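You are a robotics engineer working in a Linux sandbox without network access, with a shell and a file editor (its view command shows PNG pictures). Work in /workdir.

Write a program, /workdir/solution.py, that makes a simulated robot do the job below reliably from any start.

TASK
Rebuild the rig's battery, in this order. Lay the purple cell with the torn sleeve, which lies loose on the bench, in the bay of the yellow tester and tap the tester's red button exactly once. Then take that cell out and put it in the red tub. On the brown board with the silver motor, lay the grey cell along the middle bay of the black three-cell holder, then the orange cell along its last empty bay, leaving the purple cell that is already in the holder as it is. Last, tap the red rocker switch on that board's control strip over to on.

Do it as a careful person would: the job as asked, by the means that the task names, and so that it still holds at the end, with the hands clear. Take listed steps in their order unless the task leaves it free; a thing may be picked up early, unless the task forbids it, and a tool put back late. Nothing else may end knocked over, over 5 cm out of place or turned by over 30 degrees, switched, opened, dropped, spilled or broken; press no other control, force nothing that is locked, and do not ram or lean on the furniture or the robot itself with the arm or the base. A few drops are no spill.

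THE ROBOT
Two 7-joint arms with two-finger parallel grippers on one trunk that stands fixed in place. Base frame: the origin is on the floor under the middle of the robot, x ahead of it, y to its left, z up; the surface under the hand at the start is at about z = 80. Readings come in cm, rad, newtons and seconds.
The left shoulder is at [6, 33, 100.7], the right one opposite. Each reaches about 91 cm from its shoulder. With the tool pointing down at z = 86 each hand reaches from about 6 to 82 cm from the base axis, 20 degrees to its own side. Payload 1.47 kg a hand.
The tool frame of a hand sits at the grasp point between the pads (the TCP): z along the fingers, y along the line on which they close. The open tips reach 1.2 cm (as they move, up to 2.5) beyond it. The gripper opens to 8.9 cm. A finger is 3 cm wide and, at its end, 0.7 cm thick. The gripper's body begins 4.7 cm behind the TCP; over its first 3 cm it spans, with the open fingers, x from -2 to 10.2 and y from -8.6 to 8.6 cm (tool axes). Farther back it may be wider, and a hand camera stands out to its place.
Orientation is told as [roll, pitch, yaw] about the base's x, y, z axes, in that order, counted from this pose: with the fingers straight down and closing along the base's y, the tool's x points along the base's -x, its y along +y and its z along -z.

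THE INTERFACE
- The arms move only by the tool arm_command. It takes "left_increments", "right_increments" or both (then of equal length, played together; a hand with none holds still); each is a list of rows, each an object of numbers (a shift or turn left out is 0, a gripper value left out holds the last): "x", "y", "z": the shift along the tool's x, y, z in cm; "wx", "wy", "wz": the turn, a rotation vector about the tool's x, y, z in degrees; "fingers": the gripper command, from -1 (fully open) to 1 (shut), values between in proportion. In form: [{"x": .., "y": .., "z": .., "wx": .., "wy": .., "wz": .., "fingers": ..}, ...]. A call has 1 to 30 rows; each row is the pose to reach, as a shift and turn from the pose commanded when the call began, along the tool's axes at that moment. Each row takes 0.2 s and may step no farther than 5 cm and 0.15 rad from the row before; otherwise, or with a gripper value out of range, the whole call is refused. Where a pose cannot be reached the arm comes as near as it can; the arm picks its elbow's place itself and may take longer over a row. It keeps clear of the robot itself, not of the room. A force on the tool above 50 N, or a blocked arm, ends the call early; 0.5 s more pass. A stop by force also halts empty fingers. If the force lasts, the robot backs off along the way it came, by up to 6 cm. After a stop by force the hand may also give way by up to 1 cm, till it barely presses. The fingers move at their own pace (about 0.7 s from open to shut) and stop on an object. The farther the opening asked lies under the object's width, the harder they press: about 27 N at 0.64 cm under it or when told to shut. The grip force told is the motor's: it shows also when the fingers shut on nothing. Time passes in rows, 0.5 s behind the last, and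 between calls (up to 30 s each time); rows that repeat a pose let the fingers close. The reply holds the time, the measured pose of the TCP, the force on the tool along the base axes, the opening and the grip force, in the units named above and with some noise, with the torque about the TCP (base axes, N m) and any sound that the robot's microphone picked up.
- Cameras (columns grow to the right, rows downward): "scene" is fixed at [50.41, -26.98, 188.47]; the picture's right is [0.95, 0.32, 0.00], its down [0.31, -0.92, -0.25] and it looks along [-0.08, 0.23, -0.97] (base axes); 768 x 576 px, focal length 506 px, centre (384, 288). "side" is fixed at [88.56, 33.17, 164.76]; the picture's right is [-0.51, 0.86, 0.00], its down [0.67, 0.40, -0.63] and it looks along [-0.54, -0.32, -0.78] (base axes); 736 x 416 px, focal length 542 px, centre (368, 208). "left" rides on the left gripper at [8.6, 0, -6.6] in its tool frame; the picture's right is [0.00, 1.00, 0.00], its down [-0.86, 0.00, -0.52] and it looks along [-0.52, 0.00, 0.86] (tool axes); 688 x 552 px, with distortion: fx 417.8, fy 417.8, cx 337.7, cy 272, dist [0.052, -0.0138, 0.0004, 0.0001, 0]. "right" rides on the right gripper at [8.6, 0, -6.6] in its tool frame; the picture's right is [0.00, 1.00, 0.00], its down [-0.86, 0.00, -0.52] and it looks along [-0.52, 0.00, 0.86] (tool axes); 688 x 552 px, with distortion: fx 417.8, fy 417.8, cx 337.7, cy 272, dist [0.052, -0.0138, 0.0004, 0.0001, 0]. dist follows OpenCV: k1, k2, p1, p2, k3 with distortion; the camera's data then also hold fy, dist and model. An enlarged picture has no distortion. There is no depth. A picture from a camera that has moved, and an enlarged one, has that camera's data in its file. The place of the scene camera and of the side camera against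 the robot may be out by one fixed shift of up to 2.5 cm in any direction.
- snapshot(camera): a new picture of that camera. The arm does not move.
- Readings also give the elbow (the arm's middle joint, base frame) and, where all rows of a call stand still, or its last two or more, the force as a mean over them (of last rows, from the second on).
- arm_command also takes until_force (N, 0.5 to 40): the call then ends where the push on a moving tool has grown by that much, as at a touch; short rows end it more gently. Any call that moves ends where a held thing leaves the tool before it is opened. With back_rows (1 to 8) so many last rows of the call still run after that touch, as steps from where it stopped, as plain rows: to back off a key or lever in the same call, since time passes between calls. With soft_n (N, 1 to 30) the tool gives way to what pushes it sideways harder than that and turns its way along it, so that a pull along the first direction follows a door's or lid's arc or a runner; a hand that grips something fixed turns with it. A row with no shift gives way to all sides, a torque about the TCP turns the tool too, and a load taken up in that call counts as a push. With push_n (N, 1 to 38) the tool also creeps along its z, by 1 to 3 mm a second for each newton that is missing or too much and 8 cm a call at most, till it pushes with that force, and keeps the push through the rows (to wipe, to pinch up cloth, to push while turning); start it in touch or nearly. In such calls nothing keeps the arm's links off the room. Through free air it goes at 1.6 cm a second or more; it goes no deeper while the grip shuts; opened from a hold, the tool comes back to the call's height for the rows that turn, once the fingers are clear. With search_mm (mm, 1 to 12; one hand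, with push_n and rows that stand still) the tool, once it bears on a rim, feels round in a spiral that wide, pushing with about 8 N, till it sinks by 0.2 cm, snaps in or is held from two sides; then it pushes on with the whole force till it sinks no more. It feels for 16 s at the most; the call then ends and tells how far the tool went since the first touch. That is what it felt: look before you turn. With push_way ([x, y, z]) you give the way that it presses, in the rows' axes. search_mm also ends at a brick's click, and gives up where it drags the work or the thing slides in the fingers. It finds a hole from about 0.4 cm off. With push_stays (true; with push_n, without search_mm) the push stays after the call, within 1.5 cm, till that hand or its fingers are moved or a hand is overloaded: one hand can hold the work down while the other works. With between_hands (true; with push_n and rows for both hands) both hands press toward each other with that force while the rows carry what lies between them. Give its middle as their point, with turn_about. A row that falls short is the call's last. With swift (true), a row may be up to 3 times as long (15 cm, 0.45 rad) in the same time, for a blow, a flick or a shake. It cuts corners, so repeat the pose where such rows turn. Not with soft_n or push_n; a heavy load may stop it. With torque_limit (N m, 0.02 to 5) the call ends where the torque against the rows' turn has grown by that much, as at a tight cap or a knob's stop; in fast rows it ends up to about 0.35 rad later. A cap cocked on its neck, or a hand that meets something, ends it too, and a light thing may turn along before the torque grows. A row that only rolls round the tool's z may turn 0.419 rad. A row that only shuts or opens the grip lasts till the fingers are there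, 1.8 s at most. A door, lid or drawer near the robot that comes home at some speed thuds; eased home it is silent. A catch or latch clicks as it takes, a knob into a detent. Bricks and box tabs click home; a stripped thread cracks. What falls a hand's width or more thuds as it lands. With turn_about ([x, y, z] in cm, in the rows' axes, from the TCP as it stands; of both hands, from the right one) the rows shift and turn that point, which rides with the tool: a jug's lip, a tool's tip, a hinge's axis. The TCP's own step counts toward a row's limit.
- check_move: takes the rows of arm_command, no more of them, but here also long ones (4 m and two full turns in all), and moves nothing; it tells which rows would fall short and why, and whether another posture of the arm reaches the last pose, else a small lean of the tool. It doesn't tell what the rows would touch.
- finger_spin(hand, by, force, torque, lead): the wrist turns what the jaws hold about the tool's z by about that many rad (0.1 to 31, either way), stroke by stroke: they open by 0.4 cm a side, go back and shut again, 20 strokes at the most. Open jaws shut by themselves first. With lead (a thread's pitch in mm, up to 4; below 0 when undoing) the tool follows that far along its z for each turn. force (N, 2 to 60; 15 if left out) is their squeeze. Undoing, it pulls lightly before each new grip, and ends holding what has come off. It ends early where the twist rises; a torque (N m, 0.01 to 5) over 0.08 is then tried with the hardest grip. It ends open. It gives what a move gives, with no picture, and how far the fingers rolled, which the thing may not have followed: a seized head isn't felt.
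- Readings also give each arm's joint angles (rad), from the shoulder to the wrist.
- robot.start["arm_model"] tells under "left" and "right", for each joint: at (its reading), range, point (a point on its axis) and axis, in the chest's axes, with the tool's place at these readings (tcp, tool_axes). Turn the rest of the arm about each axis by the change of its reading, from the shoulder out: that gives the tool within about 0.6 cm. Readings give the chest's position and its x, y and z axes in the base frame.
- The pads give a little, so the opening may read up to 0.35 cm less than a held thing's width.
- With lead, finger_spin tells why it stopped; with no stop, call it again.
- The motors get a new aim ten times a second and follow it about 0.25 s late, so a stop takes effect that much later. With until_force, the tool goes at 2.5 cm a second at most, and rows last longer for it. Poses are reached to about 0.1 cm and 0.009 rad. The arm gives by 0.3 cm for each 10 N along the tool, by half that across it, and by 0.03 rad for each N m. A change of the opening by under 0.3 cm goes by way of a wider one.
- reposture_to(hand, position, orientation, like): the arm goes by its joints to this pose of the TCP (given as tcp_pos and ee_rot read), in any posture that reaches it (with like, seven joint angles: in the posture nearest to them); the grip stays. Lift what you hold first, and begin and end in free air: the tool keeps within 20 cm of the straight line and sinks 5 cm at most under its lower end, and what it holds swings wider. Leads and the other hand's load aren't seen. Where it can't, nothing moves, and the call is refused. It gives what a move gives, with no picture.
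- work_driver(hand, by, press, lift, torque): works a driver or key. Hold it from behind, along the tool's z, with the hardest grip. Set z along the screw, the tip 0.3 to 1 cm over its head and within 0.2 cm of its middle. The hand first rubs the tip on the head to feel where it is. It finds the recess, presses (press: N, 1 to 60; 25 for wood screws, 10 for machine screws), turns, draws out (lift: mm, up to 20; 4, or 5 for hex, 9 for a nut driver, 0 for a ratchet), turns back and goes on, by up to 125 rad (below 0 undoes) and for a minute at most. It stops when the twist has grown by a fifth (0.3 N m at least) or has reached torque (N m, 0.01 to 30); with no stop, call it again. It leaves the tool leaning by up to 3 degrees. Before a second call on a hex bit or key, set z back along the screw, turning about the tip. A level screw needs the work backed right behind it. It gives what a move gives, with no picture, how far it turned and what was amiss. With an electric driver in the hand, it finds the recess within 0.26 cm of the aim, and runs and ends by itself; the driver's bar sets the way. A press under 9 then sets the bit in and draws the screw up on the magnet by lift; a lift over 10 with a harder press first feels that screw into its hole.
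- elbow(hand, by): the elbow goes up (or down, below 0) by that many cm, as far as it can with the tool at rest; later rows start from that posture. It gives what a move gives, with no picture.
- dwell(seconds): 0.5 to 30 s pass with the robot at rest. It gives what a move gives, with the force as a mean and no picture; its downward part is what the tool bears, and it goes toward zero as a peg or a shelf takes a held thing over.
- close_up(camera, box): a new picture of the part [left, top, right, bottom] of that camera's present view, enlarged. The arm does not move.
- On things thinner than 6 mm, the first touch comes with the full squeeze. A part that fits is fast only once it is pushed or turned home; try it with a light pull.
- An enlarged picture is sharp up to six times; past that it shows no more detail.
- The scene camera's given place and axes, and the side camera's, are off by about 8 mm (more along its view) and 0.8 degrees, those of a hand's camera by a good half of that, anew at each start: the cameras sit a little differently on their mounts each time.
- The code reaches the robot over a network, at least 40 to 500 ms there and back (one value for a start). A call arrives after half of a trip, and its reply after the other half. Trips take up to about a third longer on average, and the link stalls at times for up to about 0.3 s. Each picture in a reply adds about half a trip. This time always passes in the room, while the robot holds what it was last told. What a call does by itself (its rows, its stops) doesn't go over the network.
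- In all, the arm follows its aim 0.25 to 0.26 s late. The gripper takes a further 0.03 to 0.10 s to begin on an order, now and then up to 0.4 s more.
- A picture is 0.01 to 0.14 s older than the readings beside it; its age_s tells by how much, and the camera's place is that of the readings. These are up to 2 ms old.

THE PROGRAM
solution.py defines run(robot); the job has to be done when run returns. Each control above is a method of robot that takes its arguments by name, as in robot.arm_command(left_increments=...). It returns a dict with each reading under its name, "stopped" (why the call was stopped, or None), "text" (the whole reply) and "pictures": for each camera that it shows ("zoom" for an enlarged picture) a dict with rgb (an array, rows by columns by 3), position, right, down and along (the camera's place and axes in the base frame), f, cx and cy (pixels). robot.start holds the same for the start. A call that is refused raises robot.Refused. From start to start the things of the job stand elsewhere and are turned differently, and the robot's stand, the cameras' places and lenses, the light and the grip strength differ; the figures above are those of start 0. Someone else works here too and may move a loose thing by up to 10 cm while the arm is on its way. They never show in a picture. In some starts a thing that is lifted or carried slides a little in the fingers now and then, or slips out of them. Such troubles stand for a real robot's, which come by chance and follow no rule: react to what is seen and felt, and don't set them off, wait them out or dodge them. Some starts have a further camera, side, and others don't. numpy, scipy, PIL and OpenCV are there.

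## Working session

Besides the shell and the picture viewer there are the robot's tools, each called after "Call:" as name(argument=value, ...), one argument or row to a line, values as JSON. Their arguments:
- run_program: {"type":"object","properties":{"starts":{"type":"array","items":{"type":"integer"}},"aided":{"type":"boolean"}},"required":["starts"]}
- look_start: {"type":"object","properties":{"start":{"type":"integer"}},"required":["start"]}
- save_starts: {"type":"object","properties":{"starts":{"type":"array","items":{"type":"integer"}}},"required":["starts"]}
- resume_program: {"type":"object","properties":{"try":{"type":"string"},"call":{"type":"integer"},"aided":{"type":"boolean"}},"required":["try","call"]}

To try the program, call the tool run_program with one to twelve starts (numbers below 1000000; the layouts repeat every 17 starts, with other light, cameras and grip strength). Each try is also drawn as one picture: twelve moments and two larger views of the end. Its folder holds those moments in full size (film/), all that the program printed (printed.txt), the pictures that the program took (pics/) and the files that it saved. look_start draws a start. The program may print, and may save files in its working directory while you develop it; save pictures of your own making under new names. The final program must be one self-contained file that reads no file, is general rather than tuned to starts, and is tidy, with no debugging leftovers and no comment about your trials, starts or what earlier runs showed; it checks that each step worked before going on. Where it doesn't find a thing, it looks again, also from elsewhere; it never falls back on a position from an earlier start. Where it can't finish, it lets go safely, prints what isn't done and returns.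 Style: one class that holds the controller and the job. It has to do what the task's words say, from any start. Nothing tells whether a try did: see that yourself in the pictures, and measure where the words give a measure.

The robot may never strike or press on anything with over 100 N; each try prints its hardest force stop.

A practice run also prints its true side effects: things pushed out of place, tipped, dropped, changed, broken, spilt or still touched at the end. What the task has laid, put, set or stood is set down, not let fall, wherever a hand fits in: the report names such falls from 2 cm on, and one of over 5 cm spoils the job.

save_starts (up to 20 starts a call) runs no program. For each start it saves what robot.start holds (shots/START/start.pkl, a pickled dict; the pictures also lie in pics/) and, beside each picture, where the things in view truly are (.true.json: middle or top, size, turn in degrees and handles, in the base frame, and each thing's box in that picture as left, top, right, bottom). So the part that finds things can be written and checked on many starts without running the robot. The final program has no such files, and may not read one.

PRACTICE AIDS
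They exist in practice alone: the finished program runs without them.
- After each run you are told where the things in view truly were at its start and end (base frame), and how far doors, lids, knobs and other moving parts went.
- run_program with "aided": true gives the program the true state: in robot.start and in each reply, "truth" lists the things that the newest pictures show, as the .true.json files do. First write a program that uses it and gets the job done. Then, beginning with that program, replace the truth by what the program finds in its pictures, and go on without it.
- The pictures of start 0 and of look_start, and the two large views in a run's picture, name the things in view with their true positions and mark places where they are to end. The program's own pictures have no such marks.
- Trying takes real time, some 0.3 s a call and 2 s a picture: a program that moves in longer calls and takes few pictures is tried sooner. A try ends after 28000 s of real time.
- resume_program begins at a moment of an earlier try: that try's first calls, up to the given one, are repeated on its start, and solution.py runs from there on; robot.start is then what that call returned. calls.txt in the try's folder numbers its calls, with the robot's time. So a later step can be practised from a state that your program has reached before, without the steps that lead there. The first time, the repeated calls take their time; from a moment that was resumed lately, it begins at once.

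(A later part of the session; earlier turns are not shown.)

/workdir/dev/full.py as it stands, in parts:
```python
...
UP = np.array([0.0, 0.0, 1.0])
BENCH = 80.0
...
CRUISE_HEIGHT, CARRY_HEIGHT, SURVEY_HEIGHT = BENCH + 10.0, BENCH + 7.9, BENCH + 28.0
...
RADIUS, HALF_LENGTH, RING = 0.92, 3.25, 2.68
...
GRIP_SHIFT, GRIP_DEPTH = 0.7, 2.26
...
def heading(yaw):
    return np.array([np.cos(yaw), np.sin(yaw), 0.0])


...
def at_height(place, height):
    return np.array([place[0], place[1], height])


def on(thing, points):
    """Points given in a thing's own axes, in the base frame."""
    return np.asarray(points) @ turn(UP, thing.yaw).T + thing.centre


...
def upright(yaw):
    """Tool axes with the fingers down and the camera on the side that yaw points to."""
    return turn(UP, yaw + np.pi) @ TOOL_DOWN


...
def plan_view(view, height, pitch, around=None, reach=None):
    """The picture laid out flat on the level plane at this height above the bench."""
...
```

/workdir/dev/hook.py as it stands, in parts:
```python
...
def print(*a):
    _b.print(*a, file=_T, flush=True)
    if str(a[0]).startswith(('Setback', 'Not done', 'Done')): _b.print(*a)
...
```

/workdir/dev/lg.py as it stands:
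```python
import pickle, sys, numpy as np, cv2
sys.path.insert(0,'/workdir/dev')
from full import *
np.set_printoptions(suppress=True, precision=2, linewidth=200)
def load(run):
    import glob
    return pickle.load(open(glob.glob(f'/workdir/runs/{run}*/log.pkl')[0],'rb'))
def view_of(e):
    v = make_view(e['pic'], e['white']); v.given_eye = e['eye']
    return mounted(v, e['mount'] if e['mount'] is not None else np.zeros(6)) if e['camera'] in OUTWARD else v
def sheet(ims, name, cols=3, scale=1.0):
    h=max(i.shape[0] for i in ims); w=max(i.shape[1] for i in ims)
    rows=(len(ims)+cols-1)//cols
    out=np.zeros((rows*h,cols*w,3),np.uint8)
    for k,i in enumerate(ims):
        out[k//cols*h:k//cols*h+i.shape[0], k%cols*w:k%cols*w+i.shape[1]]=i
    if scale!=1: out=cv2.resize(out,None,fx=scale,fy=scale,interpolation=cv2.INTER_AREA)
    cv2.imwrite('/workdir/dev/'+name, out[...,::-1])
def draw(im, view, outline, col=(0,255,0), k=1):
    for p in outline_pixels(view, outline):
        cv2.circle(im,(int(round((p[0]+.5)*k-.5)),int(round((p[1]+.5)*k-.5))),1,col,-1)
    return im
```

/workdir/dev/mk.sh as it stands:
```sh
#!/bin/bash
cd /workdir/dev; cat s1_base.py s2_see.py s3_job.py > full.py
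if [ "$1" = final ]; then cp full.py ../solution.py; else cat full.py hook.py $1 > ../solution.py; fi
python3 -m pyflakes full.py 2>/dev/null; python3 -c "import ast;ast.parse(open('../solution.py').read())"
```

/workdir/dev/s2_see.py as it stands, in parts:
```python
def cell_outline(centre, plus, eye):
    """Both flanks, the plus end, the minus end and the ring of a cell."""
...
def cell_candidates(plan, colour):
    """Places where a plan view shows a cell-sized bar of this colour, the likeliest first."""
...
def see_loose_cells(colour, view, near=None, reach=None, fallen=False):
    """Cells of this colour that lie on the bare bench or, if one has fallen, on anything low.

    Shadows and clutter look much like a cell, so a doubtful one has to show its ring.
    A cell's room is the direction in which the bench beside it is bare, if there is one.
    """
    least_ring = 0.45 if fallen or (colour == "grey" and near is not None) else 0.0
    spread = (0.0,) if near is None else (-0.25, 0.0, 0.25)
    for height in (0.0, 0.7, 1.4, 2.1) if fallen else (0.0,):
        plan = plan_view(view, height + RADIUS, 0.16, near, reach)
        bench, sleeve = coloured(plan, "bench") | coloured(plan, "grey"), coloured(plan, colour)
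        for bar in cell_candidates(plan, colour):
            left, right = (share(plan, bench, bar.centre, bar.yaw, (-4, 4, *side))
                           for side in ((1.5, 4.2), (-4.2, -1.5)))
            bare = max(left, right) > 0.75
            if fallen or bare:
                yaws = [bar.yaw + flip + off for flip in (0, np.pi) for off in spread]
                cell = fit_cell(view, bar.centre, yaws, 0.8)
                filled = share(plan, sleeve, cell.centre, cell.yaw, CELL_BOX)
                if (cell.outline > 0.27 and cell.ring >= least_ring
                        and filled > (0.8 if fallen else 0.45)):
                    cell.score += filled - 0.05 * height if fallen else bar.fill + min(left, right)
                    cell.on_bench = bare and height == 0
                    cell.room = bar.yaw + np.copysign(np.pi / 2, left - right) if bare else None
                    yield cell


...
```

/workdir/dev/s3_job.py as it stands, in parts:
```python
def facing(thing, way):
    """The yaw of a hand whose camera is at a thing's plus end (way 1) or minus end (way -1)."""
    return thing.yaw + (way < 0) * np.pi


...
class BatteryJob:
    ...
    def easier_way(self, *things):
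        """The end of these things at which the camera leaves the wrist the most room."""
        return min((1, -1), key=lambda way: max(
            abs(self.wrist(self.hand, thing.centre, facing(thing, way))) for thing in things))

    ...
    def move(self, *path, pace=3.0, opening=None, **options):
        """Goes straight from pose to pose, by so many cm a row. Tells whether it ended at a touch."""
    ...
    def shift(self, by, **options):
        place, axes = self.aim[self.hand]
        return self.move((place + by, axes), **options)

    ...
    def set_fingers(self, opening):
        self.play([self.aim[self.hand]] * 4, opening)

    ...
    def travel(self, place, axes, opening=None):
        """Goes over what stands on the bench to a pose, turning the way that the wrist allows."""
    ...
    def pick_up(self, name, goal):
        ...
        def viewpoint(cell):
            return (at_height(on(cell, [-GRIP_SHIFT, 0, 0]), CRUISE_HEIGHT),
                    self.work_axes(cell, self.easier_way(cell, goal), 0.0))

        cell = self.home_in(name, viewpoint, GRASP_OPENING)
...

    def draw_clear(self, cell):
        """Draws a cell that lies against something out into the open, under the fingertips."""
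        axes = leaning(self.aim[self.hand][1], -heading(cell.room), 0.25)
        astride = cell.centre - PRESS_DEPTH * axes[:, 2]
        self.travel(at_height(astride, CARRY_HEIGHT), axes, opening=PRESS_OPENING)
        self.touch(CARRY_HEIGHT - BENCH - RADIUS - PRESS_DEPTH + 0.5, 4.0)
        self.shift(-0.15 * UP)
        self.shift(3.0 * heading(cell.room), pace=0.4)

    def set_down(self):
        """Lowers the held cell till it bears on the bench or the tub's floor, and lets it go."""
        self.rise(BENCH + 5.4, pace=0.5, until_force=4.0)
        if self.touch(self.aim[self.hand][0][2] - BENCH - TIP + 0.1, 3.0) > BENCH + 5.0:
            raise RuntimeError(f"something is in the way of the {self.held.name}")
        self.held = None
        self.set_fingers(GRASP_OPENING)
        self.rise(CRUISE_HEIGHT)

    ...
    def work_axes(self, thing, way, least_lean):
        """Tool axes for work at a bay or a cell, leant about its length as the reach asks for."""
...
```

Call:
run_program(
  starts=[9,1,7,11],
  aided=true,
)

```text
start 9: the program ran to its end; ended at 451 s after 216 calls; force stops 0; side effects: none; picture: runs/027_start9/film.png
truly, at the start (base frame, cm): lithium cell with the torn sleeve middle [40.0, 15.6, 80.9], turned -60.0 degrees; tester bay top [48.0, -16.8, 81.3], turned -90.0 degrees; test button middle [44.1, -19.9, 82.3], slid to -0.0 (shut 0.0, open 0.2); spent cell tub middle [47.3, -55.2, 82.0], turned 132.0 degrees; grey lithium cell middle [32.8, 9.2, 80.9], turned -15.0 degrees; centre holder bay top [69.6, -2.8, 80.4], turned -88.0 degrees; orange lithium cell middle [47.2, 32.1, 80.9], turned 9.0 degrees; front holder bay top [67.6, -2.4, 80.4], turned -88.0 degrees; load switch middle [58.8, 20.0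, 82.4], turned to -12.0 degrees (shut -12.0, open 12.0); cell tester middle [45.4, -17.0, 81.5], turned -90.0 degrees; tester bay spring middle [48.0, -20.2, 82.2], slid to -0.16 (shut -0.2, open 0.1); speed dial middle [58.8, 10.5, 82.9], turned to 0.0 degrees (shut 0.0, open 240.0); charge switch middle [58.8, 15.5, 82.4], turned to -12.0 degrees (shut -12.0, open 12.0); fan test button middle [58.8, 4.8, 82.5], slid to -0.0 (shut 0.0, open 0.2); battery board middle [64.0, 8.5, 82.2], turned -90.0 degrees; red motor wire middle [65.7, 4.3, 83.8]
truly, at the end (base frame, cm): lithium cell with the torn sleeve middle [47.9, -47.4, 80.9], turned -17.0 degrees; tester bay top [47.8, -17.1, 81.3], turned -92.0 degrees; test button middle [43.8, -20.1, 82.3], slid to -0.0 (shut 0.0, open 0.2); spent cell tub middle [47.3, -55.3, 82.0], turned 133.0 degrees; grey lithium cell middle [32.8, 9.2, 80.9], turned -15.0 degrees; centre holder bay top [69.6, -2.8, 80.4], turned -88.0 degrees; orange lithium cell middle [47.2, 32.1, 80.9], turned 9.0 degrees; front holder bay top [67.6, -2.4, 80.4], turned -88.0 degrees; load switch middle [58.8, 20.0, 82.4], turned to -12.0 degrees (shut -12.0, open 12.0); cap middle [41.5, -70.0, 92.9], turned -90.0 degrees; bottle of rinse water middle [41.5, -70.0, 86.8], turned -90.0 degrees; fibreboard offcut middle [58.0, 35.0, 80.1], turned -20.0 degrees; cell tester middle [45.2, -17.3, 81.5], turned -92.0 degrees; flux cleaning toothbrush middle [32.5, -75.0, 80.8], turned -82.0 degrees; fibreboard mounting pad middle [59.0, -26.5, 80.3], turned -98.0 degrees; wired circuit board middle [66.0, 50.0, 81.0], turned -84.0 degrees
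truly, parts that move: test button slides from 0 (shut) to 2 (open) mm: -0 at the start, -0 to -0 on the way, -0 at the end; load switch turns from -12 (shut) to 12 (open) degrees: -12 at the start, -12 to -12 on the way, -12 at the end; tester bay spring slides from -2 (shut) to 1 (open) mm: -1.6 at the start, -1.6 to 1.1 on the way, -1.6 at the end; speed dial turns from 0 (shut) to 240 (open) degrees: 0 at the start, 0 to 0 on the way, 0 at the end; charge switch turns from -12 (shut) to 12 (open) degrees: -12 at the start, -12 to -12 on the way, -12 at the end; fan test button slides from 0 (shut) to 2 (open) mm: -0 at the start, -0 to -0 on the way, -0 at the end; front holder bay spring slides from -2 (shut) to 1 (open) mm: -1.6 at the start, -1.6 to -1.6 on the way, -1.6 at the end; centre holder bay spring slides from -2 (shut) to 1 (open) mm: -1.6 at the start, -1.6 to -1.6 on the way, -1.6 at the end
Setback (injected) slip of torn cell at [ 48.65 -16.51  87.96]
Setback: the torn cell slipped out of the fingers
Setback (injected) slip of torn cell at [ 46.41 -49.05  87.8 ]
Setback: the torn cell slipped out of the fingers
Setback: the fingers did not get round the torn cell
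Setback: the fingers did not get round the torn cell
Setback: the fingers did not get round the torn cell
Setback: the fingers did not get round the torn cell
Setback: the fingers did not get round the torn cell
Setback: the fingers did not get round the torn cell
Not done: put the torn cell in the tub; lay the grey cell in the middle bay; lay the orange cell in the last bay; switch the rocker on

start 1: the program ran to its end; ended at 526 s after 252 calls; force stops 0; side effects: none; picture: runs/027_start1/film.png
truly, at the start (base frame, cm): lithium cell with the torn sleeve middle [60.9, -13.6, 80.9], turned 68.0 degrees; tester bay top [53.0, -11.8, 81.3], turned -90.0 degrees; test button middle [49.1, -14.9, 82.3], slid to -0.0 (shut 0.0, open 0.2); spent cell tub middle [64.5, -36.4, 82.0], turned -152.0 degrees; grey lithium cell middle [51.7, 26.1, 80.9], turned 82.0 degrees; centre holder bay top [74.6, 2.2, 80.4], turned -88.0 degrees; orange lithium cell middle [39.7, -4.2, 80.9], turned 54.0 degrees; front holder bay top [72.6, 2.6, 80.4], turned -88.0 degrees; load switch middle [63.8, 25.0, 82.4], turned to -12.0 degrees (shut -12.0, open 12.0); tester bay spring middle [53.0, -15.2, 82.2], slid to -0.16 (shut -0.2, open 0.1); cell tester middle [50.4, -12.0, 81.5], turned -90.0 degrees; speed dial middle [63.8, 15.5, 82.9], turned to 0.0 degrees (shut 0.0, open 240.0); fan test button middle [63.8, 9.8, 82.5], slid to -0.0 (shut 0.0, open 0.2); charge switch middle [63.8, 20.5, 82.4], turned to -12.0 degrees (shut -12.0, open 12.0)
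truly, at the end (base frame, cm): lithium cell with the torn sleeve middle [64.9, -36.3, 81.1], turned 28.0 degrees; tester bay top [53.2, -12.1, 81.3], turned -92.0 degrees; test button middle [49.1, -15.0, 82.3], slid to -0.0 (shut 0.0, open 0.2); spent cell tub middle [64.5, -36.4, 82.0], turned -152.0 degrees; grey lithium cell middle [74.6, 2.2, 81.4], turned -88.0 degrees; centre holder bay top [74.6, 2.2, 80.4], turned -88.0 degrees; orange lithium cell middle [72.6, 2.6, 81.4], turned 92.0 degrees; front holder bay top [72.6, 2.6, 80.4], turned -88.0 degrees; load switch middle [63.9, 25.0, 82.4], turned to 12.0 degrees (shut -12.0, open 12.0); cap middle [46.5, -65.0, 92.9], turned -90.0 degrees; bottle of rinse water middle [46.5, -65.0, 86.8], turned -90.0 degrees; flux cleaning toothbrush middle [37.5, -70.0, 80.8], turned -82.0 degrees; fibreboard offcut middle [63.0, 40.0, 80.1], turned -20.0 degrees; lab beaker middle [48.0, -75.5, 84.7], turned -90.0 degrees; cell tester middle [50.6, -12.2, 81.5], turned -92.0 degrees
truly, parts that move: test button slides from 0 (shut) to 2 (open) mm: -0 at the start, -0 to -0 on the way, -0 at the end; load switch turns from -12 (shut) to 12 (open) degrees: -12 at the start, -12 to 12 on the way, 12 at the end; tester bay spring slides from -2 (shut) to 1 (open) mm: -1.6 at the start, -1.6 to 1.1 on the way, -1.6 at the end; speed dial turns from 0 (shut) to 240 (open) degrees: 0 at the start, 0 to 0 on the way, 0 at the end; fan test button slides from 0 (shut) to 2 (open) mm: -0 at the start, -0 to -0 on the way, -0 at the end; charge switch turns from -12 (shut) to 12 (open) degrees: -12 at the start, -12 to -12 on the way, -12 at the end; front holder bay spring slides from -2 (shut) to 1 (open) mm: -1.6 at the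 start, -1.6 to 0.5 on the way, -0.1 at the end; cooling fan rotor turns from 0 (shut) to 360 (open) degrees: -0 at the start, -0 to -0 on the way, -0 at the end
Setback (injected) slip of torn cell at [ 53.07 -12.26  85.76]
Setback (injected) slip of grey cell at [59.14  2.13 88.05]
Setback: the grey cell slipped out of the fingers
Setback (injected) slip of orange cell at [63.46  1.87 87.98]
Setback: the orange cell slipped out of the fingers
Done.

start 7: the program ran to its end; ended at 550 s after 246 calls; force stops 0; side effects: none; picture: runs/027_start7/film.png
truly, at the start (base frame, cm): lithium cell with the torn sleeve middle [37.6, 4.3, 80.9], turned -79.0 degrees; tester bay top [48.0, -11.8, 81.3], turned -90.0 degrees; test button middle [44.1, -14.9, 82.3], slid to -0.0 (shut 0.0, open 0.2); spent cell tub middle [39.6, -43.8, 82.0], turned -117.0 degrees; grey lithium cell middle [28.4, -6.1, 80.9], turned 42.0 degrees; centre holder bay top [69.6, 2.2, 80.4], turned -88.0 degrees; orange lithium cell middle [35.8, 28.5, 80.9], turned 65.0 degrees; front holder bay top [67.6, 2.6, 80.4], turned -88.0 degrees; load switch middle [58.8, 25.0, 82.4], turned to -12.0 degrees (shut -12.0, open 12.0); tester bay spring middle [48.0, -15.2, 82.2], slid to -0.16 (shut -0.2, open 0.1); cell tester middle [45.4, -12.0, 81.5], turned -90.0 degrees; fibreboard mounting pad middle [59.0, -21.5, 80.3], turned -98.0 degrees; speed dial middle [58.8, 15.5, 82.9], turned to 0.0 degrees (shut 0.0, open 240.0); fan test button middle [58.8, 9.8, 82.5], slid to -0.0 (shut 0.0, open 0.2); charge switch middle [58.8, 20.5, 82.4], turned to -12.0 degrees (shut -12.0, open 12.0); front holder bay spring middle [67.7, -0.8, 81.4], slid to -0.16 (shut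 -0.2, open 0.1)
truly, at the end (base frame, cm): lithium cell with the torn sleeve middle [32.5, -43.7, 81.1], turned 64.0 degrees; tester bay top [48.0, -11.9, 81.3], turned -90.0 degrees; test button middle [44.1, -15.1, 82.3], slid to -0.0 (shut 0.0, open 0.2); spent cell tub middle [32.8, -43.1, 82.0], turned -116.0 degrees; grey lithium cell middle [69.6, 2.2, 81.4], turned -88.0 degrees; centre holder bay top [69.6, 2.2, 80.4], turned -88.0 degrees; orange lithium cell middle [67.9, 2.2, 82.0], turned 98.0 degrees; front holder bay top [67.6, 2.6, 80.4], turned -88.0 degrees; load switch middle [58.8, 25.0, 82.4], turned to -12.0 degrees (shut -12.0, open 12.0); cap middle [41.5, -65.0, 92.9], turned -90.0 degrees; bottle of rinse water middle [41.5, -65.0, 86.8], turned -90.0 degrees; flux cleaning toothbrush middle [32.5, -70.0, 80.8], turned -82.0 degrees; fibreboard offcut middle [58.0, 40.0, 80.1], turned -20.0 degrees; lab beaker middle [43.0, -75.5, 84.7], turned -90.0 degrees; tester bay spring middle [48.0, -15.4, 82.2], slid to -0.16 (shut -0.2, open 0.1); fibreboard offcut middle [65.0, 38.8, 80.1], turned 20.0 degrees
truly, parts that move: test button slides from 0 (shut) to 2 (open) mm: -0 at the start, -0 to -0 on the way, -0 at the end; load switch turns from -12 (shut) to 12 (open) degrees: -12 at the start, -12 to -12 on the way, -12 at the end; tester bay spring slides from -2 (shut) to 1 (open) mm: -1.6 at the start, -1.6 to 0.9 on the way, -1.6 at the end; speed dial turns from 0 (shut) to 240 (open) degrees: 0 at the start, 0 to 0 on the way, 0 at the end; fan test button slides from 0 (shut) to 2 (open) mm: -0 at the start, -0 to -0 on the way, -0 at the end; charge switch turns from -12 (shut) to 12 (open) degrees: -12 at the start, -12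 to -12 on the way, -12 at the end; front holder bay spring slides from -2 (shut) to 1 (open) mm: -1.6 at the start, -1.6 to -1.6 on the way, -1.6 at the end; back holder bay spring slides from -2 (shut) to 1 (open) mm: -0.1 at the start, -0.1 to -0.1 on the way, -0.1 at the end
Setback (injected) slip of torn cell at [42.53 -2.98 87.87]
Setback: the torn cell slipped out of the fingers
Setback (injected) slip of torn cell at [ 40.49 -39.81  87.72]
Setback: the torn cell slipped out of the fingers
Setback (injected) slip of grey cell at [54.51  2.18 87.87]
Setback: the grey cell slipped out of the fingers
Setback: lost sight of the grey cell
Setback (injected) slip of orange cell at [67.43  1.72 86.4 ]
Setback: the orange cell slipped out of the fingers
Setback: a place is out of the left arm's reach
Setback: a place is out of the left arm's reach
Setback: a place is out of the left arm's reach
Setback: a place is out of the left arm's reach
Setback: a place is out of the left arm's reach
Setback: a place is out of the left arm's reach
Not done: lay the orange cell in the last bay; switch the rocker on

start 11: the program ran to its end; ended at 732 s after 291 calls; force stops 0; side effects: none; picture: runs/027_start11/film.png
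truly, at the start (base frame, cm): lithium cell with the torn sleeve middle [42.4, 20.8, 80.9], turned -12.0 degrees; tester bay top [43.0, -11.8, 81.3], turned -90.0 degrees; test button middle [39.1, -14.9, 82.3], slid to -0.0 (shut 0.0, open 0.2); spent cell tub middle [38.4, -49.0, 82.0], turned -147.0 degrees; grey lithium cell middle [27.0, -13.0, 80.9], turned -37.0 degrees; centre holder bay top [64.6, 2.2, 80.4], turned -88.0 degrees; orange lithium cell middle [27.9, -6.4, 80.9], turned 27.0 degrees; front holder bay top [62.6, 2.6, 80.4], turned -88.0 degrees; load switch middle [53.8, 25.0, 82.4], turned to -12.0 degrees (shut -12.0, open 12.0); tester bay spring middle [43.0, -15.2, 82.2], slid to -0.16 (shut -0.2, open 0.1); cell tester middle [40.4, -12.0, 81.5], turned -90.0 degrees; fibreboard mounting pad middle [54.0, -21.5, 80.3], turned -98.0 degrees; speed dial middle [53.8, 15.5, 82.9], turned to 0.0 degrees (shut 0.0, open 240.0); fan test button middle [53.8, 9.8, 82.5], slid to -0.0 (shut 0.0, open 0.2); charge switch middle [53.8, 20.5, 82.4], turned to -12.0 degrees (shut -12.0, open 12.0); front holder bay spring middle [62.7, -0.8, 81.4], slid to -0.16 (shut -0.2, open 0.1)
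truly, at the end (base frame, cm): lithium cell with the torn sleeve middle [38.0, -49.3, 81.1], turned 33.0 degrees; tester bay top [42.7, -12.0, 81.3], turned -88.0 degrees; test button middle [38.9, -15.3, 82.3], slid to -0.0 (shut 0.0, open 0.2); spent cell tub middle [38.4, -49.0, 82.0], turned -147.0 degrees; grey lithium cell middle [64.5, 2.1, 81.4], turned -88.0 degrees; centre holder bay top [64.5, 2.1, 80.4], turned -88.0 degrees; orange lithium cell middle [62.5, 2.5, 81.4], turned 92.0 degrees; front holder bay top [62.5, 2.5, 80.4], turned -88.0 degrees; load switch middle [53.8, 24.9, 82.4], turned to 12.0 degrees (shut -12.0, open 12.0); cap middle [36.5, -65.0, 92.9], turned -90.0 degrees; bottle of rinse water middle [36.5, -65.0, 86.8], turned -90.0 degrees; fibreboard offcut middle [53.0, 40.0, 80.1], turned -20.0 degrees; flux cleaning toothbrush middle [27.5, -70.0, 80.8], turned -82.0 degrees; fibreboard offcut middle [60.0, 38.8, 80.1], turned 20.0 degrees; lab beaker middle [38.0, -75.5, 84.7], turned -90.0 degrees; heatproof board middle [61.0, 54.0, 80.2], turned -90.0 degrees
truly, parts that move: test button slides from 0 (shut) to 2 (open) mm: -0 at the start, -0 to -0 on the way, -0 at the end; load switch turns from -12 (shut) to 12 (open) degrees: -12 at the start, -12 to 12 on the way, 12 at the end; tester bay spring slides from -2 (shut) to 1 (open) mm: -1.6 at the start, -1.6 to 0.7 on the way, -1.6 at the end; speed dial turns from 0 (shut) to 240 (open) degrees: 0 at the start, 0 to 0 on the way, 0 at the end; fan test button slides from 0 (shut) to 2 (open) mm: -0 at the start, -0 to -0 on the way, -0 at the end; charge switch turns from -12 (shut) to 12 (open) degrees: -12 at the start, -12 to -12 on the way, -12 at the end; front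 holder bay spring slides from -2 (shut) to 1 (open) mm: -1.6 at the start, -1.6 to -0.1 on the way, -0.1 at the end; glue gun trigger turns from 0 (shut) to 16 (open) degrees: -0 at the start, -0 to -0 on the way, -0 at the end
Setback (injected) slip of torn cell at [ 43.77 -12.74  88.03]
Setback: the torn cell slipped out of the fingers
Setback (injected) slip of torn cell at [ 39.67 -34.23  87.97]
Setback: the torn cell slipped out of the fingers
Setback (injected) slip of grey cell at [60.5   2.85 87.82]
Setback: the grey cell slipped out of the fingers
Setback (injected) slip of orange cell at [62.3   1.8  86.76]
Setback: the orange cell slipped out of the fingers
Done.
```

```bash
cd /workdir/runs; grep -v "^      [sl]" 027_start9/trace.txt | tail -n 32 | head -14 | cut -c1-150; grep -A22 "^c11[0-9]" 027_start9/cells.txt | sed -n 1,32p | cut -c1-170; echo; grep -v "^      [sl]" 027_start7/trace.txt | tail -n +27 | cut -c1-150 | grep -v "press\|touch"
```

```text
[268s #33 r] look_down_on torn cell -> {centre=[ 47.95 -47.4   80.92] yaw=-16.57 outline=0.57 ring=0.67 score=1.83}
[273s #34 r] home_in torn cell 3.20 -> {centre=[ 47.96 -47.39  80.92] yaw=-16.20 outline=0.51 ring=0.76 score=1.92}
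[288s #34 r] touch 4.32 4.00 -> 85.22
[292s #34 r] draw_clear  -> None
Setback: the fingers did not get round the torn cell
[301s #35 r] home_in tub -> {centre=[ 47.35 -55.25  80.  ] yaw=131.99 score=1.59}
[304s #36 r] home_in torn cell 3.20 -> {centre=[ 47.95 -47.4   80.92] yaw=-16.39 outline=0.50 ring=0.75 score=1.90}
[319s #36 r] touch 4.32 4.00 -> 85.25
[323s #36 r] draw_clear  -> None
Setback: the fingers did not get round the torn cell
[331s #37 r] home_in tub -> {centre=[ 47.35 -55.24  80.  ] yaw=131.97 score=1.60}
[334s #38 r] home_in torn cell 3.20 -> {centre=[ 47.94 -47.4   80.92] yaw=-16.31 outline=0.51 ring=0.74 score=1.90}
[352s #38 r] touch 4.32 4.00 -> 85.18
[355s #38 r] draw_clear  -> None
c110 254.8s r tcp [ 46.4  -49.02  87.79] gap 0.00 F [ 0.   0.3 -0.1] | lithiu [47.9, -47.4, 80.9] yaw -17.0 z [79.7, 82.1] tool [ 0.57 -2.11  6.9 ]
c111 256.0s r tcp [ 46.34 -49.06  90.03] gap 0.00 F [0.9 1.2 0. ]
c112 257.8s r tcp [ 40.12 -46.45  99.03] gap 0.00 F [-0.5  0.  -0.3]
c114 263.3s r tcp [ 47.27 -55.05  92.95] gap 0.00 F [-0.2 -0.6  0. ]
c116 268.4s r tcp [ 48.08 -50.82 100.02] gap 0.00 F [ 0.1 -0.4  0.3]
c118 273.1s r tcp [ 47.29 -47.16  89.98] gap 3.19 F [-0.2 -0.4 -1.1]
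c120 276.3s r tcp [ 47.33 -47.11  87.13] gap 3.19 F [ 0.  -0.4 -0.3] | lithiu [47.9, -47.4, 80.9] yaw -17.0 z [79.7, 82.1] tool [0.65 0.12 6.23]
c121 277.8s r tcp [ 47.32 -47.14  86.49] gap 3.19 F [ 0.8 -0.3  0.3] | lithiu [47.9, -47.4, 80.9] yaw -17.0 z [79.7, 82.1] tool [0.64 0.09 5.59]
c122 279.0s r tcp [ 47.29 -47.14  86.58] gap 3.19 F [0.2 0.5 0.4] | lithiu [47.9, -47.4, 80.9] yaw -17.0 z [79.7, 82.1] tool [0.67 0.08 5.68]
c123 280.3s r tcp [ 47.31 -47.15  86.69] gap 3.19 F [ 0.1 -0.9 -0.5] | lithiu [47.9, -47.4, 80.9] yaw -17.0 z [79.7, 82.1] tool [0.65 0.08 5.79]
c124 282.3s r tcp [ 47.31 -47.15  86.68] gap 0.00 F [-0.2 -0.2 -0.4] | lithiu [47.9, -47.4, 80.9] yaw -17.0 z [79.7, 82.1] tool [0.65 0.08 5.78]
c125 283.7s r tcp [ 47.25 -47.16  90.  ] gap 0.00 F [-0.1  0.  -0.4]
c126 285.4s r tcp [ 48.13 -46.58  87.82] gap 0.79 F [-0.5  0.1 -0.7] | lithiu [47.9, -47.4, 80.9] yaw -17.0 z [79.7, 82.1] tool [-0.03 -0.85  6.92]
c127 288.4s r tcp [ 48.22 -46.64  85.22] gap 0.79 F [ 0.1  0.1 -0.2] | lithiu [47.9, -47.4, 80.9] yaw -17.0 z [79.7, 82.1] tool [-0.12 -0.25  4.39]
c128 289.7s r tcp [ 48.25 -46.63  85.2 ] gap 0.79 F [ 1.9 -0.2  2.1] | lithiu [47.9, -47.4, 80.9] yaw -17.0 z [79.7, 82.1] tool [-0.14 -0.24  4.37]
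c129 292.3s r tcp [ 48.99 -43.75  85.01] gap 0.79 F [-0.8  1.  -0.6] | lithiu [47.9, -47.4, 80.9] yaw -17.0 z [79.7, 82.1] tool [-0.05  2.7   4.91]
c130 293.6s r tcp [ 48.96 -43.75  89.99] gap 0.79 F [-0.1  0.  -0.7]
c131 295.4s r tcp [ 41.42 -43.87  98.97] gap 0.79 F [0.7 0.7 1.2]
c133 300.6s r tcp [ 47.32 -55.31  93.02] gap 0.79 F [-1.   0.9  0.4]
c135 303.8s r tcp [ 47.37 -47.26  90.03] gap 3.21 F [ 0.2 -0.3 -0.4]
c137 307.4s r tcp [ 47.3  -47.24  87.14] gap 3.21 F [-0.1  0.   0. ] | lithiu [47.9, -47.4, 80.9] yaw -17.0 z [79.7, 82.1] tool [ 0.62 -0.03  6.24]
c138 308.9s r tcp [ 47.31 -47.24  86.46] gap 3.21 F [-0.6 -0.9 -0.1] | lithiu [47.9, -47.4, 80.9] yaw -17.0 z [79.7, 82.1] tool [ 0.61 -0.03  5.56]
c139 310.1s r tcp [ 47.24 -47.23  86.6 ] gap 3.21 F [-0.6  0.6  0.4] | lithiu [47.9, -47.4, 80.9] yaw -17.0 z [79.7, 82.1] tool [ 0.68 -0.04  5.7 ]
c140 311.3s r tcp [ 47.37 -47.26  86.6 ] gap 3.21 F [-0.2 -0.3 -0.3] | lithiu [47.9, -47.4, 80.9] yaw -17.0 z [79.7, 82.1] tool [0.56 0.01 5.7 ]
c141 313.3s r tcp [ 47.36 -47.26  86.69] gap 0.02 F [ 0.1  0.7 -0.2] | lithiu [47.9, -47.4, 80.9] yaw -17.0 z [79.7, 82.1] tool [0.57 0.01 5.79]
c142 314.6s r tcp [ 47.34 -47.26  90.1 ] gap 0.02 F [-0.3  1.1 -0.2]
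c143 316.4s r tcp [ 48.06 -46.67  87.93] gap 0.81 F [-0.5 -0.8 -0.4] | lithiu [47.9, -47.4, 80.9] yaw -17.0 z [79.7, 82.1] tool [ 0.01 -0.97  7.  ]
c144 319.4s r tcp [ 48.12 -46.68  85.25] gap 0.81 F [-0.2  0.7  0.8] | lithiu [47.9, -47.4, 80.9] yaw -17.0 z [79.7, 82.1] tool [-0.03 -0.32  4.4 ]

[173s #21 r] home_in tester 0.90 -> {centre=[ 48.16 -11.84  80.  ] yaw=89.95 score=1.32}
[175s #22 r] home_in tester 0.90 -> {centre=[ 48.17 -11.84  80.  ] yaw=89.95 score=1.32}
        F [0.  0.  0.3] [44.36, -14.67, 87.19] ['heard: click']
[183s #22 r] tap  -> 0.24
[186s #23 r] home_in tester 0.90 -> {centre=[ 48.15 -11.86  80.  ] yaw=89.95 score=1.31}
[190s #24 r] look_down_on tub -> {centre=[ 39.61 -43.75  80.  ] yaw=63.19 score=1.61}
[194s #25 r] home_in tester 0.90 -> {centre=[ 48.15 -11.83  80.  ] yaw=90.00 score=1.35}
        F [-5.2 -3.3 20.9] [48.33, -13.87, 84.88] 
Setback (injected) slip of torn cell at [ 40.49 -39.81  87.72]
Setback: the torn cell slipped out of the fingers
[231s #27 r] home_in tub -> {centre=[ 32.79 -43.07  80.  ] yaw=63.62 score=1.58}
[238s #28 r] look_down_on torn cell -> {centre=[ 42.12 -33.77  80.92] yaw=73.54 outline=0.46 ring=0.73 score=1.87}
[243s #29 r] home_in torn cell 3.20 -> {centre=[ 42.12 -33.75  80.92] yaw=72.89 outline=0.44 ring=0.73 score=1.84}
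[254s #29 r] pick_up torn cell -> True
[256s #30 r] home_in tub -> {centre=[ 32.81 -43.07  80.  ] yaw=63.68 score=1.51}
[267s #31 r] home_in tub -> {centre=[ 32.79 -43.06  80.  ] yaw=63.74 score=1.59}
[277s #32 r] look_down_on grey cell -> {centre=[28.6  -6.3  80.92] yaw=46.33 outline=0.32 ring=0.69 score=2.39}
[293s #34 l] look_down_on grey cell -> {centre=[28.84 -6.47 80.92] yaw=50.59 outline=0.31 ring=0.69 score=2.37}
[301s #37 l] home_in grey cell 3.20 -> {centre=[28.38 -6.09 80.92] yaw=43.06 outline=0.37 ring=0.82 score=2.45}
[313s #37 l] pick_up grey cell -> True
Setback (injected) slip of grey cell at [54.51  2.18 87.87]
Setback: the grey cell slipped out of the fingers
[336s #38 l] look_down_on grey cell -> {centre=[ 43.87 -12.69  81.62] yaw=-89.05 outline=0.51 ring=0.48 score=1.57}
[359s #40 r] look_down_on grey cell -> {centre=[ 43.75 -11.32  80.92] yaw=90.03 outline=0.48 ring=0.55 score=1.71}
[372s #42 r] look_down_on grey cell -> None
Setback: lost sight of the grey cell
[394s #43 l] look_down_on grey cell -> None
[407s #44 r] look_down_on grey cell -> None
[423s #49 l] look_down_on grey cell -> {centre=[36.9  21.09 80.92] yaw=41.73 outline=0.46 ring=0.77 score=1.87}
[430s #50 l] home_in grey cell 3.20 -> {centre=[36.86 21.05 80.92] yaw=42.27 outline=0.40 ring=0.83 score=1.89}
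[446s #50 l] pick_up grey cell -> True
[454s #51 l] home_in holder -> {centre=[71.59  2.78 81.4 ] yaw=93.77 outline=0.63 ring=0.76 score=3.01}
[454s #51 l] measure_grip  -> {centre=[0.74 0.   2.16] pitch=-0.00 score=0.58}
        F [-2.9  3.8  9.4] [69.2, 2.84, 84.33] 
[470s #52 l] home_in holder 0.90 -> {centre=[71.63  2.82 81.4 ] yaw=93.08 outline=0.52 ring=0.64 score=2.82}
[479s #53 l] home_in holder 0.90 -> {centre=[71.63  2.78 81.4 ] yaw=92.95 outline=0.71 ring=0.77 score=3.09}
[486s #54 l] look_down_on orange cell -> {centre=[35.86 28.47 80.92] yaw=64.96 outline=0.55 ring=0.76 score=2.91}
[489s #55 l] home_in orange cell 3.20 -> {centre=[35.8  28.5  80.92] yaw=65.00 outline=0.56 ring=0.67 score=2.79}
[501s #55 l] pick_up orange cell -> True
[507s #56 l] home_in holder -> {centre=[71.62  2.82 81.4 ] yaw=92.95 outline=0.68 ring=0.75 score=3.05}
[507s #56 l] measure_grip  -> {centre=[-0.87  0.    2.17] pitch=-1.31 score=0.59}
Setback (injected) slip of orange cell at [67.43  1.72 86.4 ]
Setback: the orange cell slipped out of the fingers
[527s #57 l] look_down_on orange cell -> {centre=[67.9   2.39 81.62] yaw=98.79 outline=0.55 ring=0.78 score=1.89}
Setback: a place is out of the left arm's reach
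Setback: a place is out of the left arm's reach
Setback: a place is out of the left arm's reach
Setback: a place is out of the left arm's reach
Setback: a place is out of the left arm's reach
Setback: a place is out of the left arm's reach
Not done: lay the orange cell in the last bay; switch the rocker on
cpu 100
```

```bash
cd /workdir/dev; cat > x1.py <<'E'
import pickle,numpy as np
R=pickle.load(open('/workdir/runs/027_start7/replies.pkl','rb'))
last=None
for i,r in enumerate(R):
    T=r.get('truth') or []
    T=T['things'] if isinstance(T,dict) else T
    t=[x for x in T if 'tub' in x['name']]
    if 188<r['time_s']<232: print(i,round(r['time_s'],1),r['right_tcp_pos'],r['right_ft_force'],r['right_finger_gap'],t and (t[0]['centre'],t[0]['yaw']),[l for l in r['text'].split('\n') if l.startswith('heard')])
E
python3 x1.py
```

```text
Traceback (most recent call last):
  File "/workdir/dev/x1.py", line 8, in <module>
    if 188<r['time_s']<232: print(i,round(r['time_s'],1),r['right_tcp_pos'],r['right_ft_force'],r['right_finger_gap'],t and (t[0]['centre'],t[0]['yaw']),[l for l in r['text'].split('\n') if l.startswith('heard')])
           ~^^^^^^^^^^
KeyError: 'time_s'
```

```bash
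cd /workdir/dev; sed -i "s/    if 188<r\['time_s'\]<232:/    if 'right_tcp_pos' not in r: print(i,'snap',t and (t[0]['centre'],t[0]['yaw'])) if 70<i<105 else 0\n    elif 188<r['time_s']<232:/" x1.py; python3 x1.py
```

```text
75 snap ([39.6, -43.8, 82.0], -117.0)
77 snap ([39.6, -43.8, 82.0], -117.0)
84 snap ([39.6, -43.8, 82.0], -117.0)
85 190.2 [39.83, -40.43, 100.17] [0.5, -0.3, 0.0] 0.78 ([39.6, -43.8, 82.0], -117.0) []
86 snap ([39.6, -43.8, 82.0], -117.0)
87 194.1 [49.06, -13.02, 89.99] [0.2, 0.5, -0.2] 0.78 ([39.6, -43.8, 82.0], -117.0) []
88 snap ([39.6, -43.8, 82.0], -117.0)
89 196.4 [48.0, -13.48, 86.03] [-0.5, -1.2, -0.3] 2.4 ([39.6, -43.8, 82.0], -117.0) []
90 197.5 [48.01, -13.48, 86.05] [-0.1, -0.6, 0.7] 2.4 ([39.6, -43.8, 82.0], -117.0) []
91 198.6 [48.24, -13.27, 86.22] [0.1, 0.4, -0.4] 2.4 ([39.6, -43.8, 82.0], -117.0) []
92 199.7 [48.23, -13.27, 86.22] [-0.5, -0.1, -1.3] 2.4 ([39.6, -43.8, 82.0], -117.0) []
93 202.1 [48.2, -13.12, 84.51] [0.2, 0.0, 1.1] 2.4 ([39.6, -43.8, 82.0], -117.0) []
94 203.8 [48.2, -13.08, 84.63] [-1.3, 0.0, 2.3] 1.84 ([39.6, -43.8, 82.0], -117.0) []
95 207.1 [48.33, -13.87, 84.88] [-5.2, -3.3, 20.9] 1.84 ([39.6, -43.8, 82.0], -117.0) []
96 209.4 [48.23, -13.98, 86.85] [0.1, 0.0, -0.1] 1.84 ([39.6, -43.8, 82.0], -117.0) []
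97 210.9 [48.23, -13.13, 87.81] [-0.3, 0.2, -0.3] 1.84 ([39.6, -43.8, 82.0], -117.0) []
98 213.8 [40.49, -39.81, 87.72] [0.6, 0.2, 0.1] 2.61 ([32.8, -43.1, 82.0], -116.0) []
99 215.5 [40.47, -39.82, 87.7] [-1.6, 0.0, 0.2] 0.0 ([32.8, -43.1, 82.0], -116.0) []
100 216.6 [40.48, -39.78, 90.01] [0.4, 0.1, 0.5] 0.0 ([32.8, -43.1, 82.0], -116.0) []
101 218.3 [37.28, -41.86, 99.07] [-0.1, 0.2, -0.1] 0.0 ([32.8, -43.1, 82.0], -116.0) []
102 221.9 [34.01, -43.99, 108.01] [-0.3, -0.4, 0.4] 0.0 ([32.8, -43.1, 82.0], -116.0) []
103 227.4 [39.46, -43.87, 93.62] [-0.3, 0.4, -0.1] 0.0 ([32.8, -43.1, 82.0], -116.0) []
104 228.7 [39.65, -43.86, 92.92] [-0.1, -0.4, -0.6] 0.0 ([32.8, -43.1, 82.0], -116.0) []
106 230.9 [32.88, -43.07, 92.96] [1.2, -0.3, 0.3] 0.0 ([32.8, -43.1, 82.0], -116.0) []
```

```bash
cd /workdir/dev; python3 - <<'E'
s=open('s2_see.py').read()
s=s.replace('''    least_ring = 0.45 if fallen or (colour == "grey" and near is not None) else 0.0
''','''    least_ring = (0.0, 0.45, 0.6)[fallen + (colour == "grey" and near is not None)]
''')
open('s2_see.py','w').write(s)
s=open('s3_job.py').read()
old=s[s.index('    def draw_clear('):s.index('    def set_down(self)')]
new='''    def draw_clear(self, cell):
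        """Takes a cell that lies against something by its ends and draws it out into the open."""
        across = Record(centre=at_height(cell.centre, BENCH + 2.25), yaw=cell.room)
        grasp, axes = on(across, [1.1, 0, 0]), upright(facing(across, self.easier_way(across)))
        self.travel(at_height(grasp, CARRY_HEIGHT), axes, opening=8.0)
        self.move((grasp, axes), pace=0.4, until_force=3.0)
        self.set_fingers(6.1)
        self.shift(3.0 * heading(cell.room) + 0.2 * UP, pace=0.5)
        self.set_fingers(8.0)

'''
s=s.replace(old,new)
s=s.replace('''            return (at_height(on(cell, [-GRIP_SHIFT, 0, 0]), CRUISE_HEIGHT),
                    self.work_axes(cell, self.easier_way(cell, goal), 0.0))
''','''            spot = Record(centre=on(cell, [-GRIP_SHIFT, 0, 0]), yaw=cell.yaw)
            return (at_height(spot.centre, CRUISE_HEIGHT),
                    self.work_axes(spot, self.easier_way(cell, goal), 0.0))
''')
open('s3_job.py','w').write(s)
E
./mk.sh inj3.py; cat > x1.py <<'E'
from lg import *
L=load('027_start7'); ims=[]
for k in range(32,38):
    e=L[k-1]; v=view_of(e); im=e['pic']['rgb'].copy()
    c=np.array([28.4,-6.1,80.92])
    plan=plan_view(v,RADIUS,0.16,c,14.)
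    print(k,[(b.centre[:2],round(np.degrees(b.yaw)),round(b.fill,2)) for b in cell_candidates(plan,'grey')])
    for t in see_loose_cells('grey',v,c,14.): print('   ',t.centre,np.degrees(t.yaw),t.outline,t.ring); draw(im,v,cell_outline(t.centre,heading(t.yaw),v.eye))
    ims.append(im)
sheet(ims,'o.png',cols=3,scale=0.7)
E
python3 x1.py
```

```text
32 [(array([29.12, -5.7 ]), 60, 0.66), (array([ 15.68, -17.7 ]), 37, 0.61), (array([ 40.48, -12.42]), 90, 0.57), (array([24.  , -1.54]), 135, 0.5), (array([24.32,  7.42]), 142, 0.49)]
    [28.61 -6.3  80.92] 46.003459576089874 0.31597494091838596 0.6821156732738018
33 [(array([ 16.8 , -13.22]), 37, 0.68), (array([ 25.44, -11.14]), 90, 0.67), (array([28.48, -4.42]), 0, 0.64), (array([25.76,  4.54]), 90, 0.63), (array([ 14.4, -20.1]), 0, 0.55)]
34 [(array([29.28, -5.86]), 60, 0.66), (array([24.48,  7.74]), 90, 0.64), (array([ 24.8, -16.1]), 52, 0.59), (array([18.56, -3.62]), 127, 0.58), (array([24.48, -4.42]), 60, 0.55)]
    [28.84 -6.48 80.92] 50.89815616877893 0.3055759835522622 0.6962137568742037
35 [(array([ 25.28, -12.74]), 90, 0.72), (array([28.32, -4.26]), 0, 0.64), (array([ 16.64, -15.14]), 37, 0.64), (array([25.6 ,  4.06]), 82, 0.64), (array([ 14.4, -20.1]), 0, 0.59)]
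36 [(array([25.6,  3.9]), 90, 0.88), (array([ 25.6 , -15.78]), 97, 0.72), (array([25.44, -6.98]), 90, 0.68), (array([18.72,  4.7 ]), 15, 0.67), (array([29.28, -5.7 ]), 60, 0.64)]
    [28.38 -6.09 80.92] 42.92585770510145 0.3694278356153518 0.8319842189550399
37 [(array([25.44,  3.42]), 82, 0.71), (array([ 14.4, -20.1]), 0, 0.64), (array([29.28, -5.86]), 60, 0.62), (array([25.44, -9.86]), 90, 0.62), (array([ 16.8 , -11.94]), 30, 0.61)]
    [28.38 -6.08 80.92] 43.05681948684566 0.3646711936336942 0.8154128432273865
```

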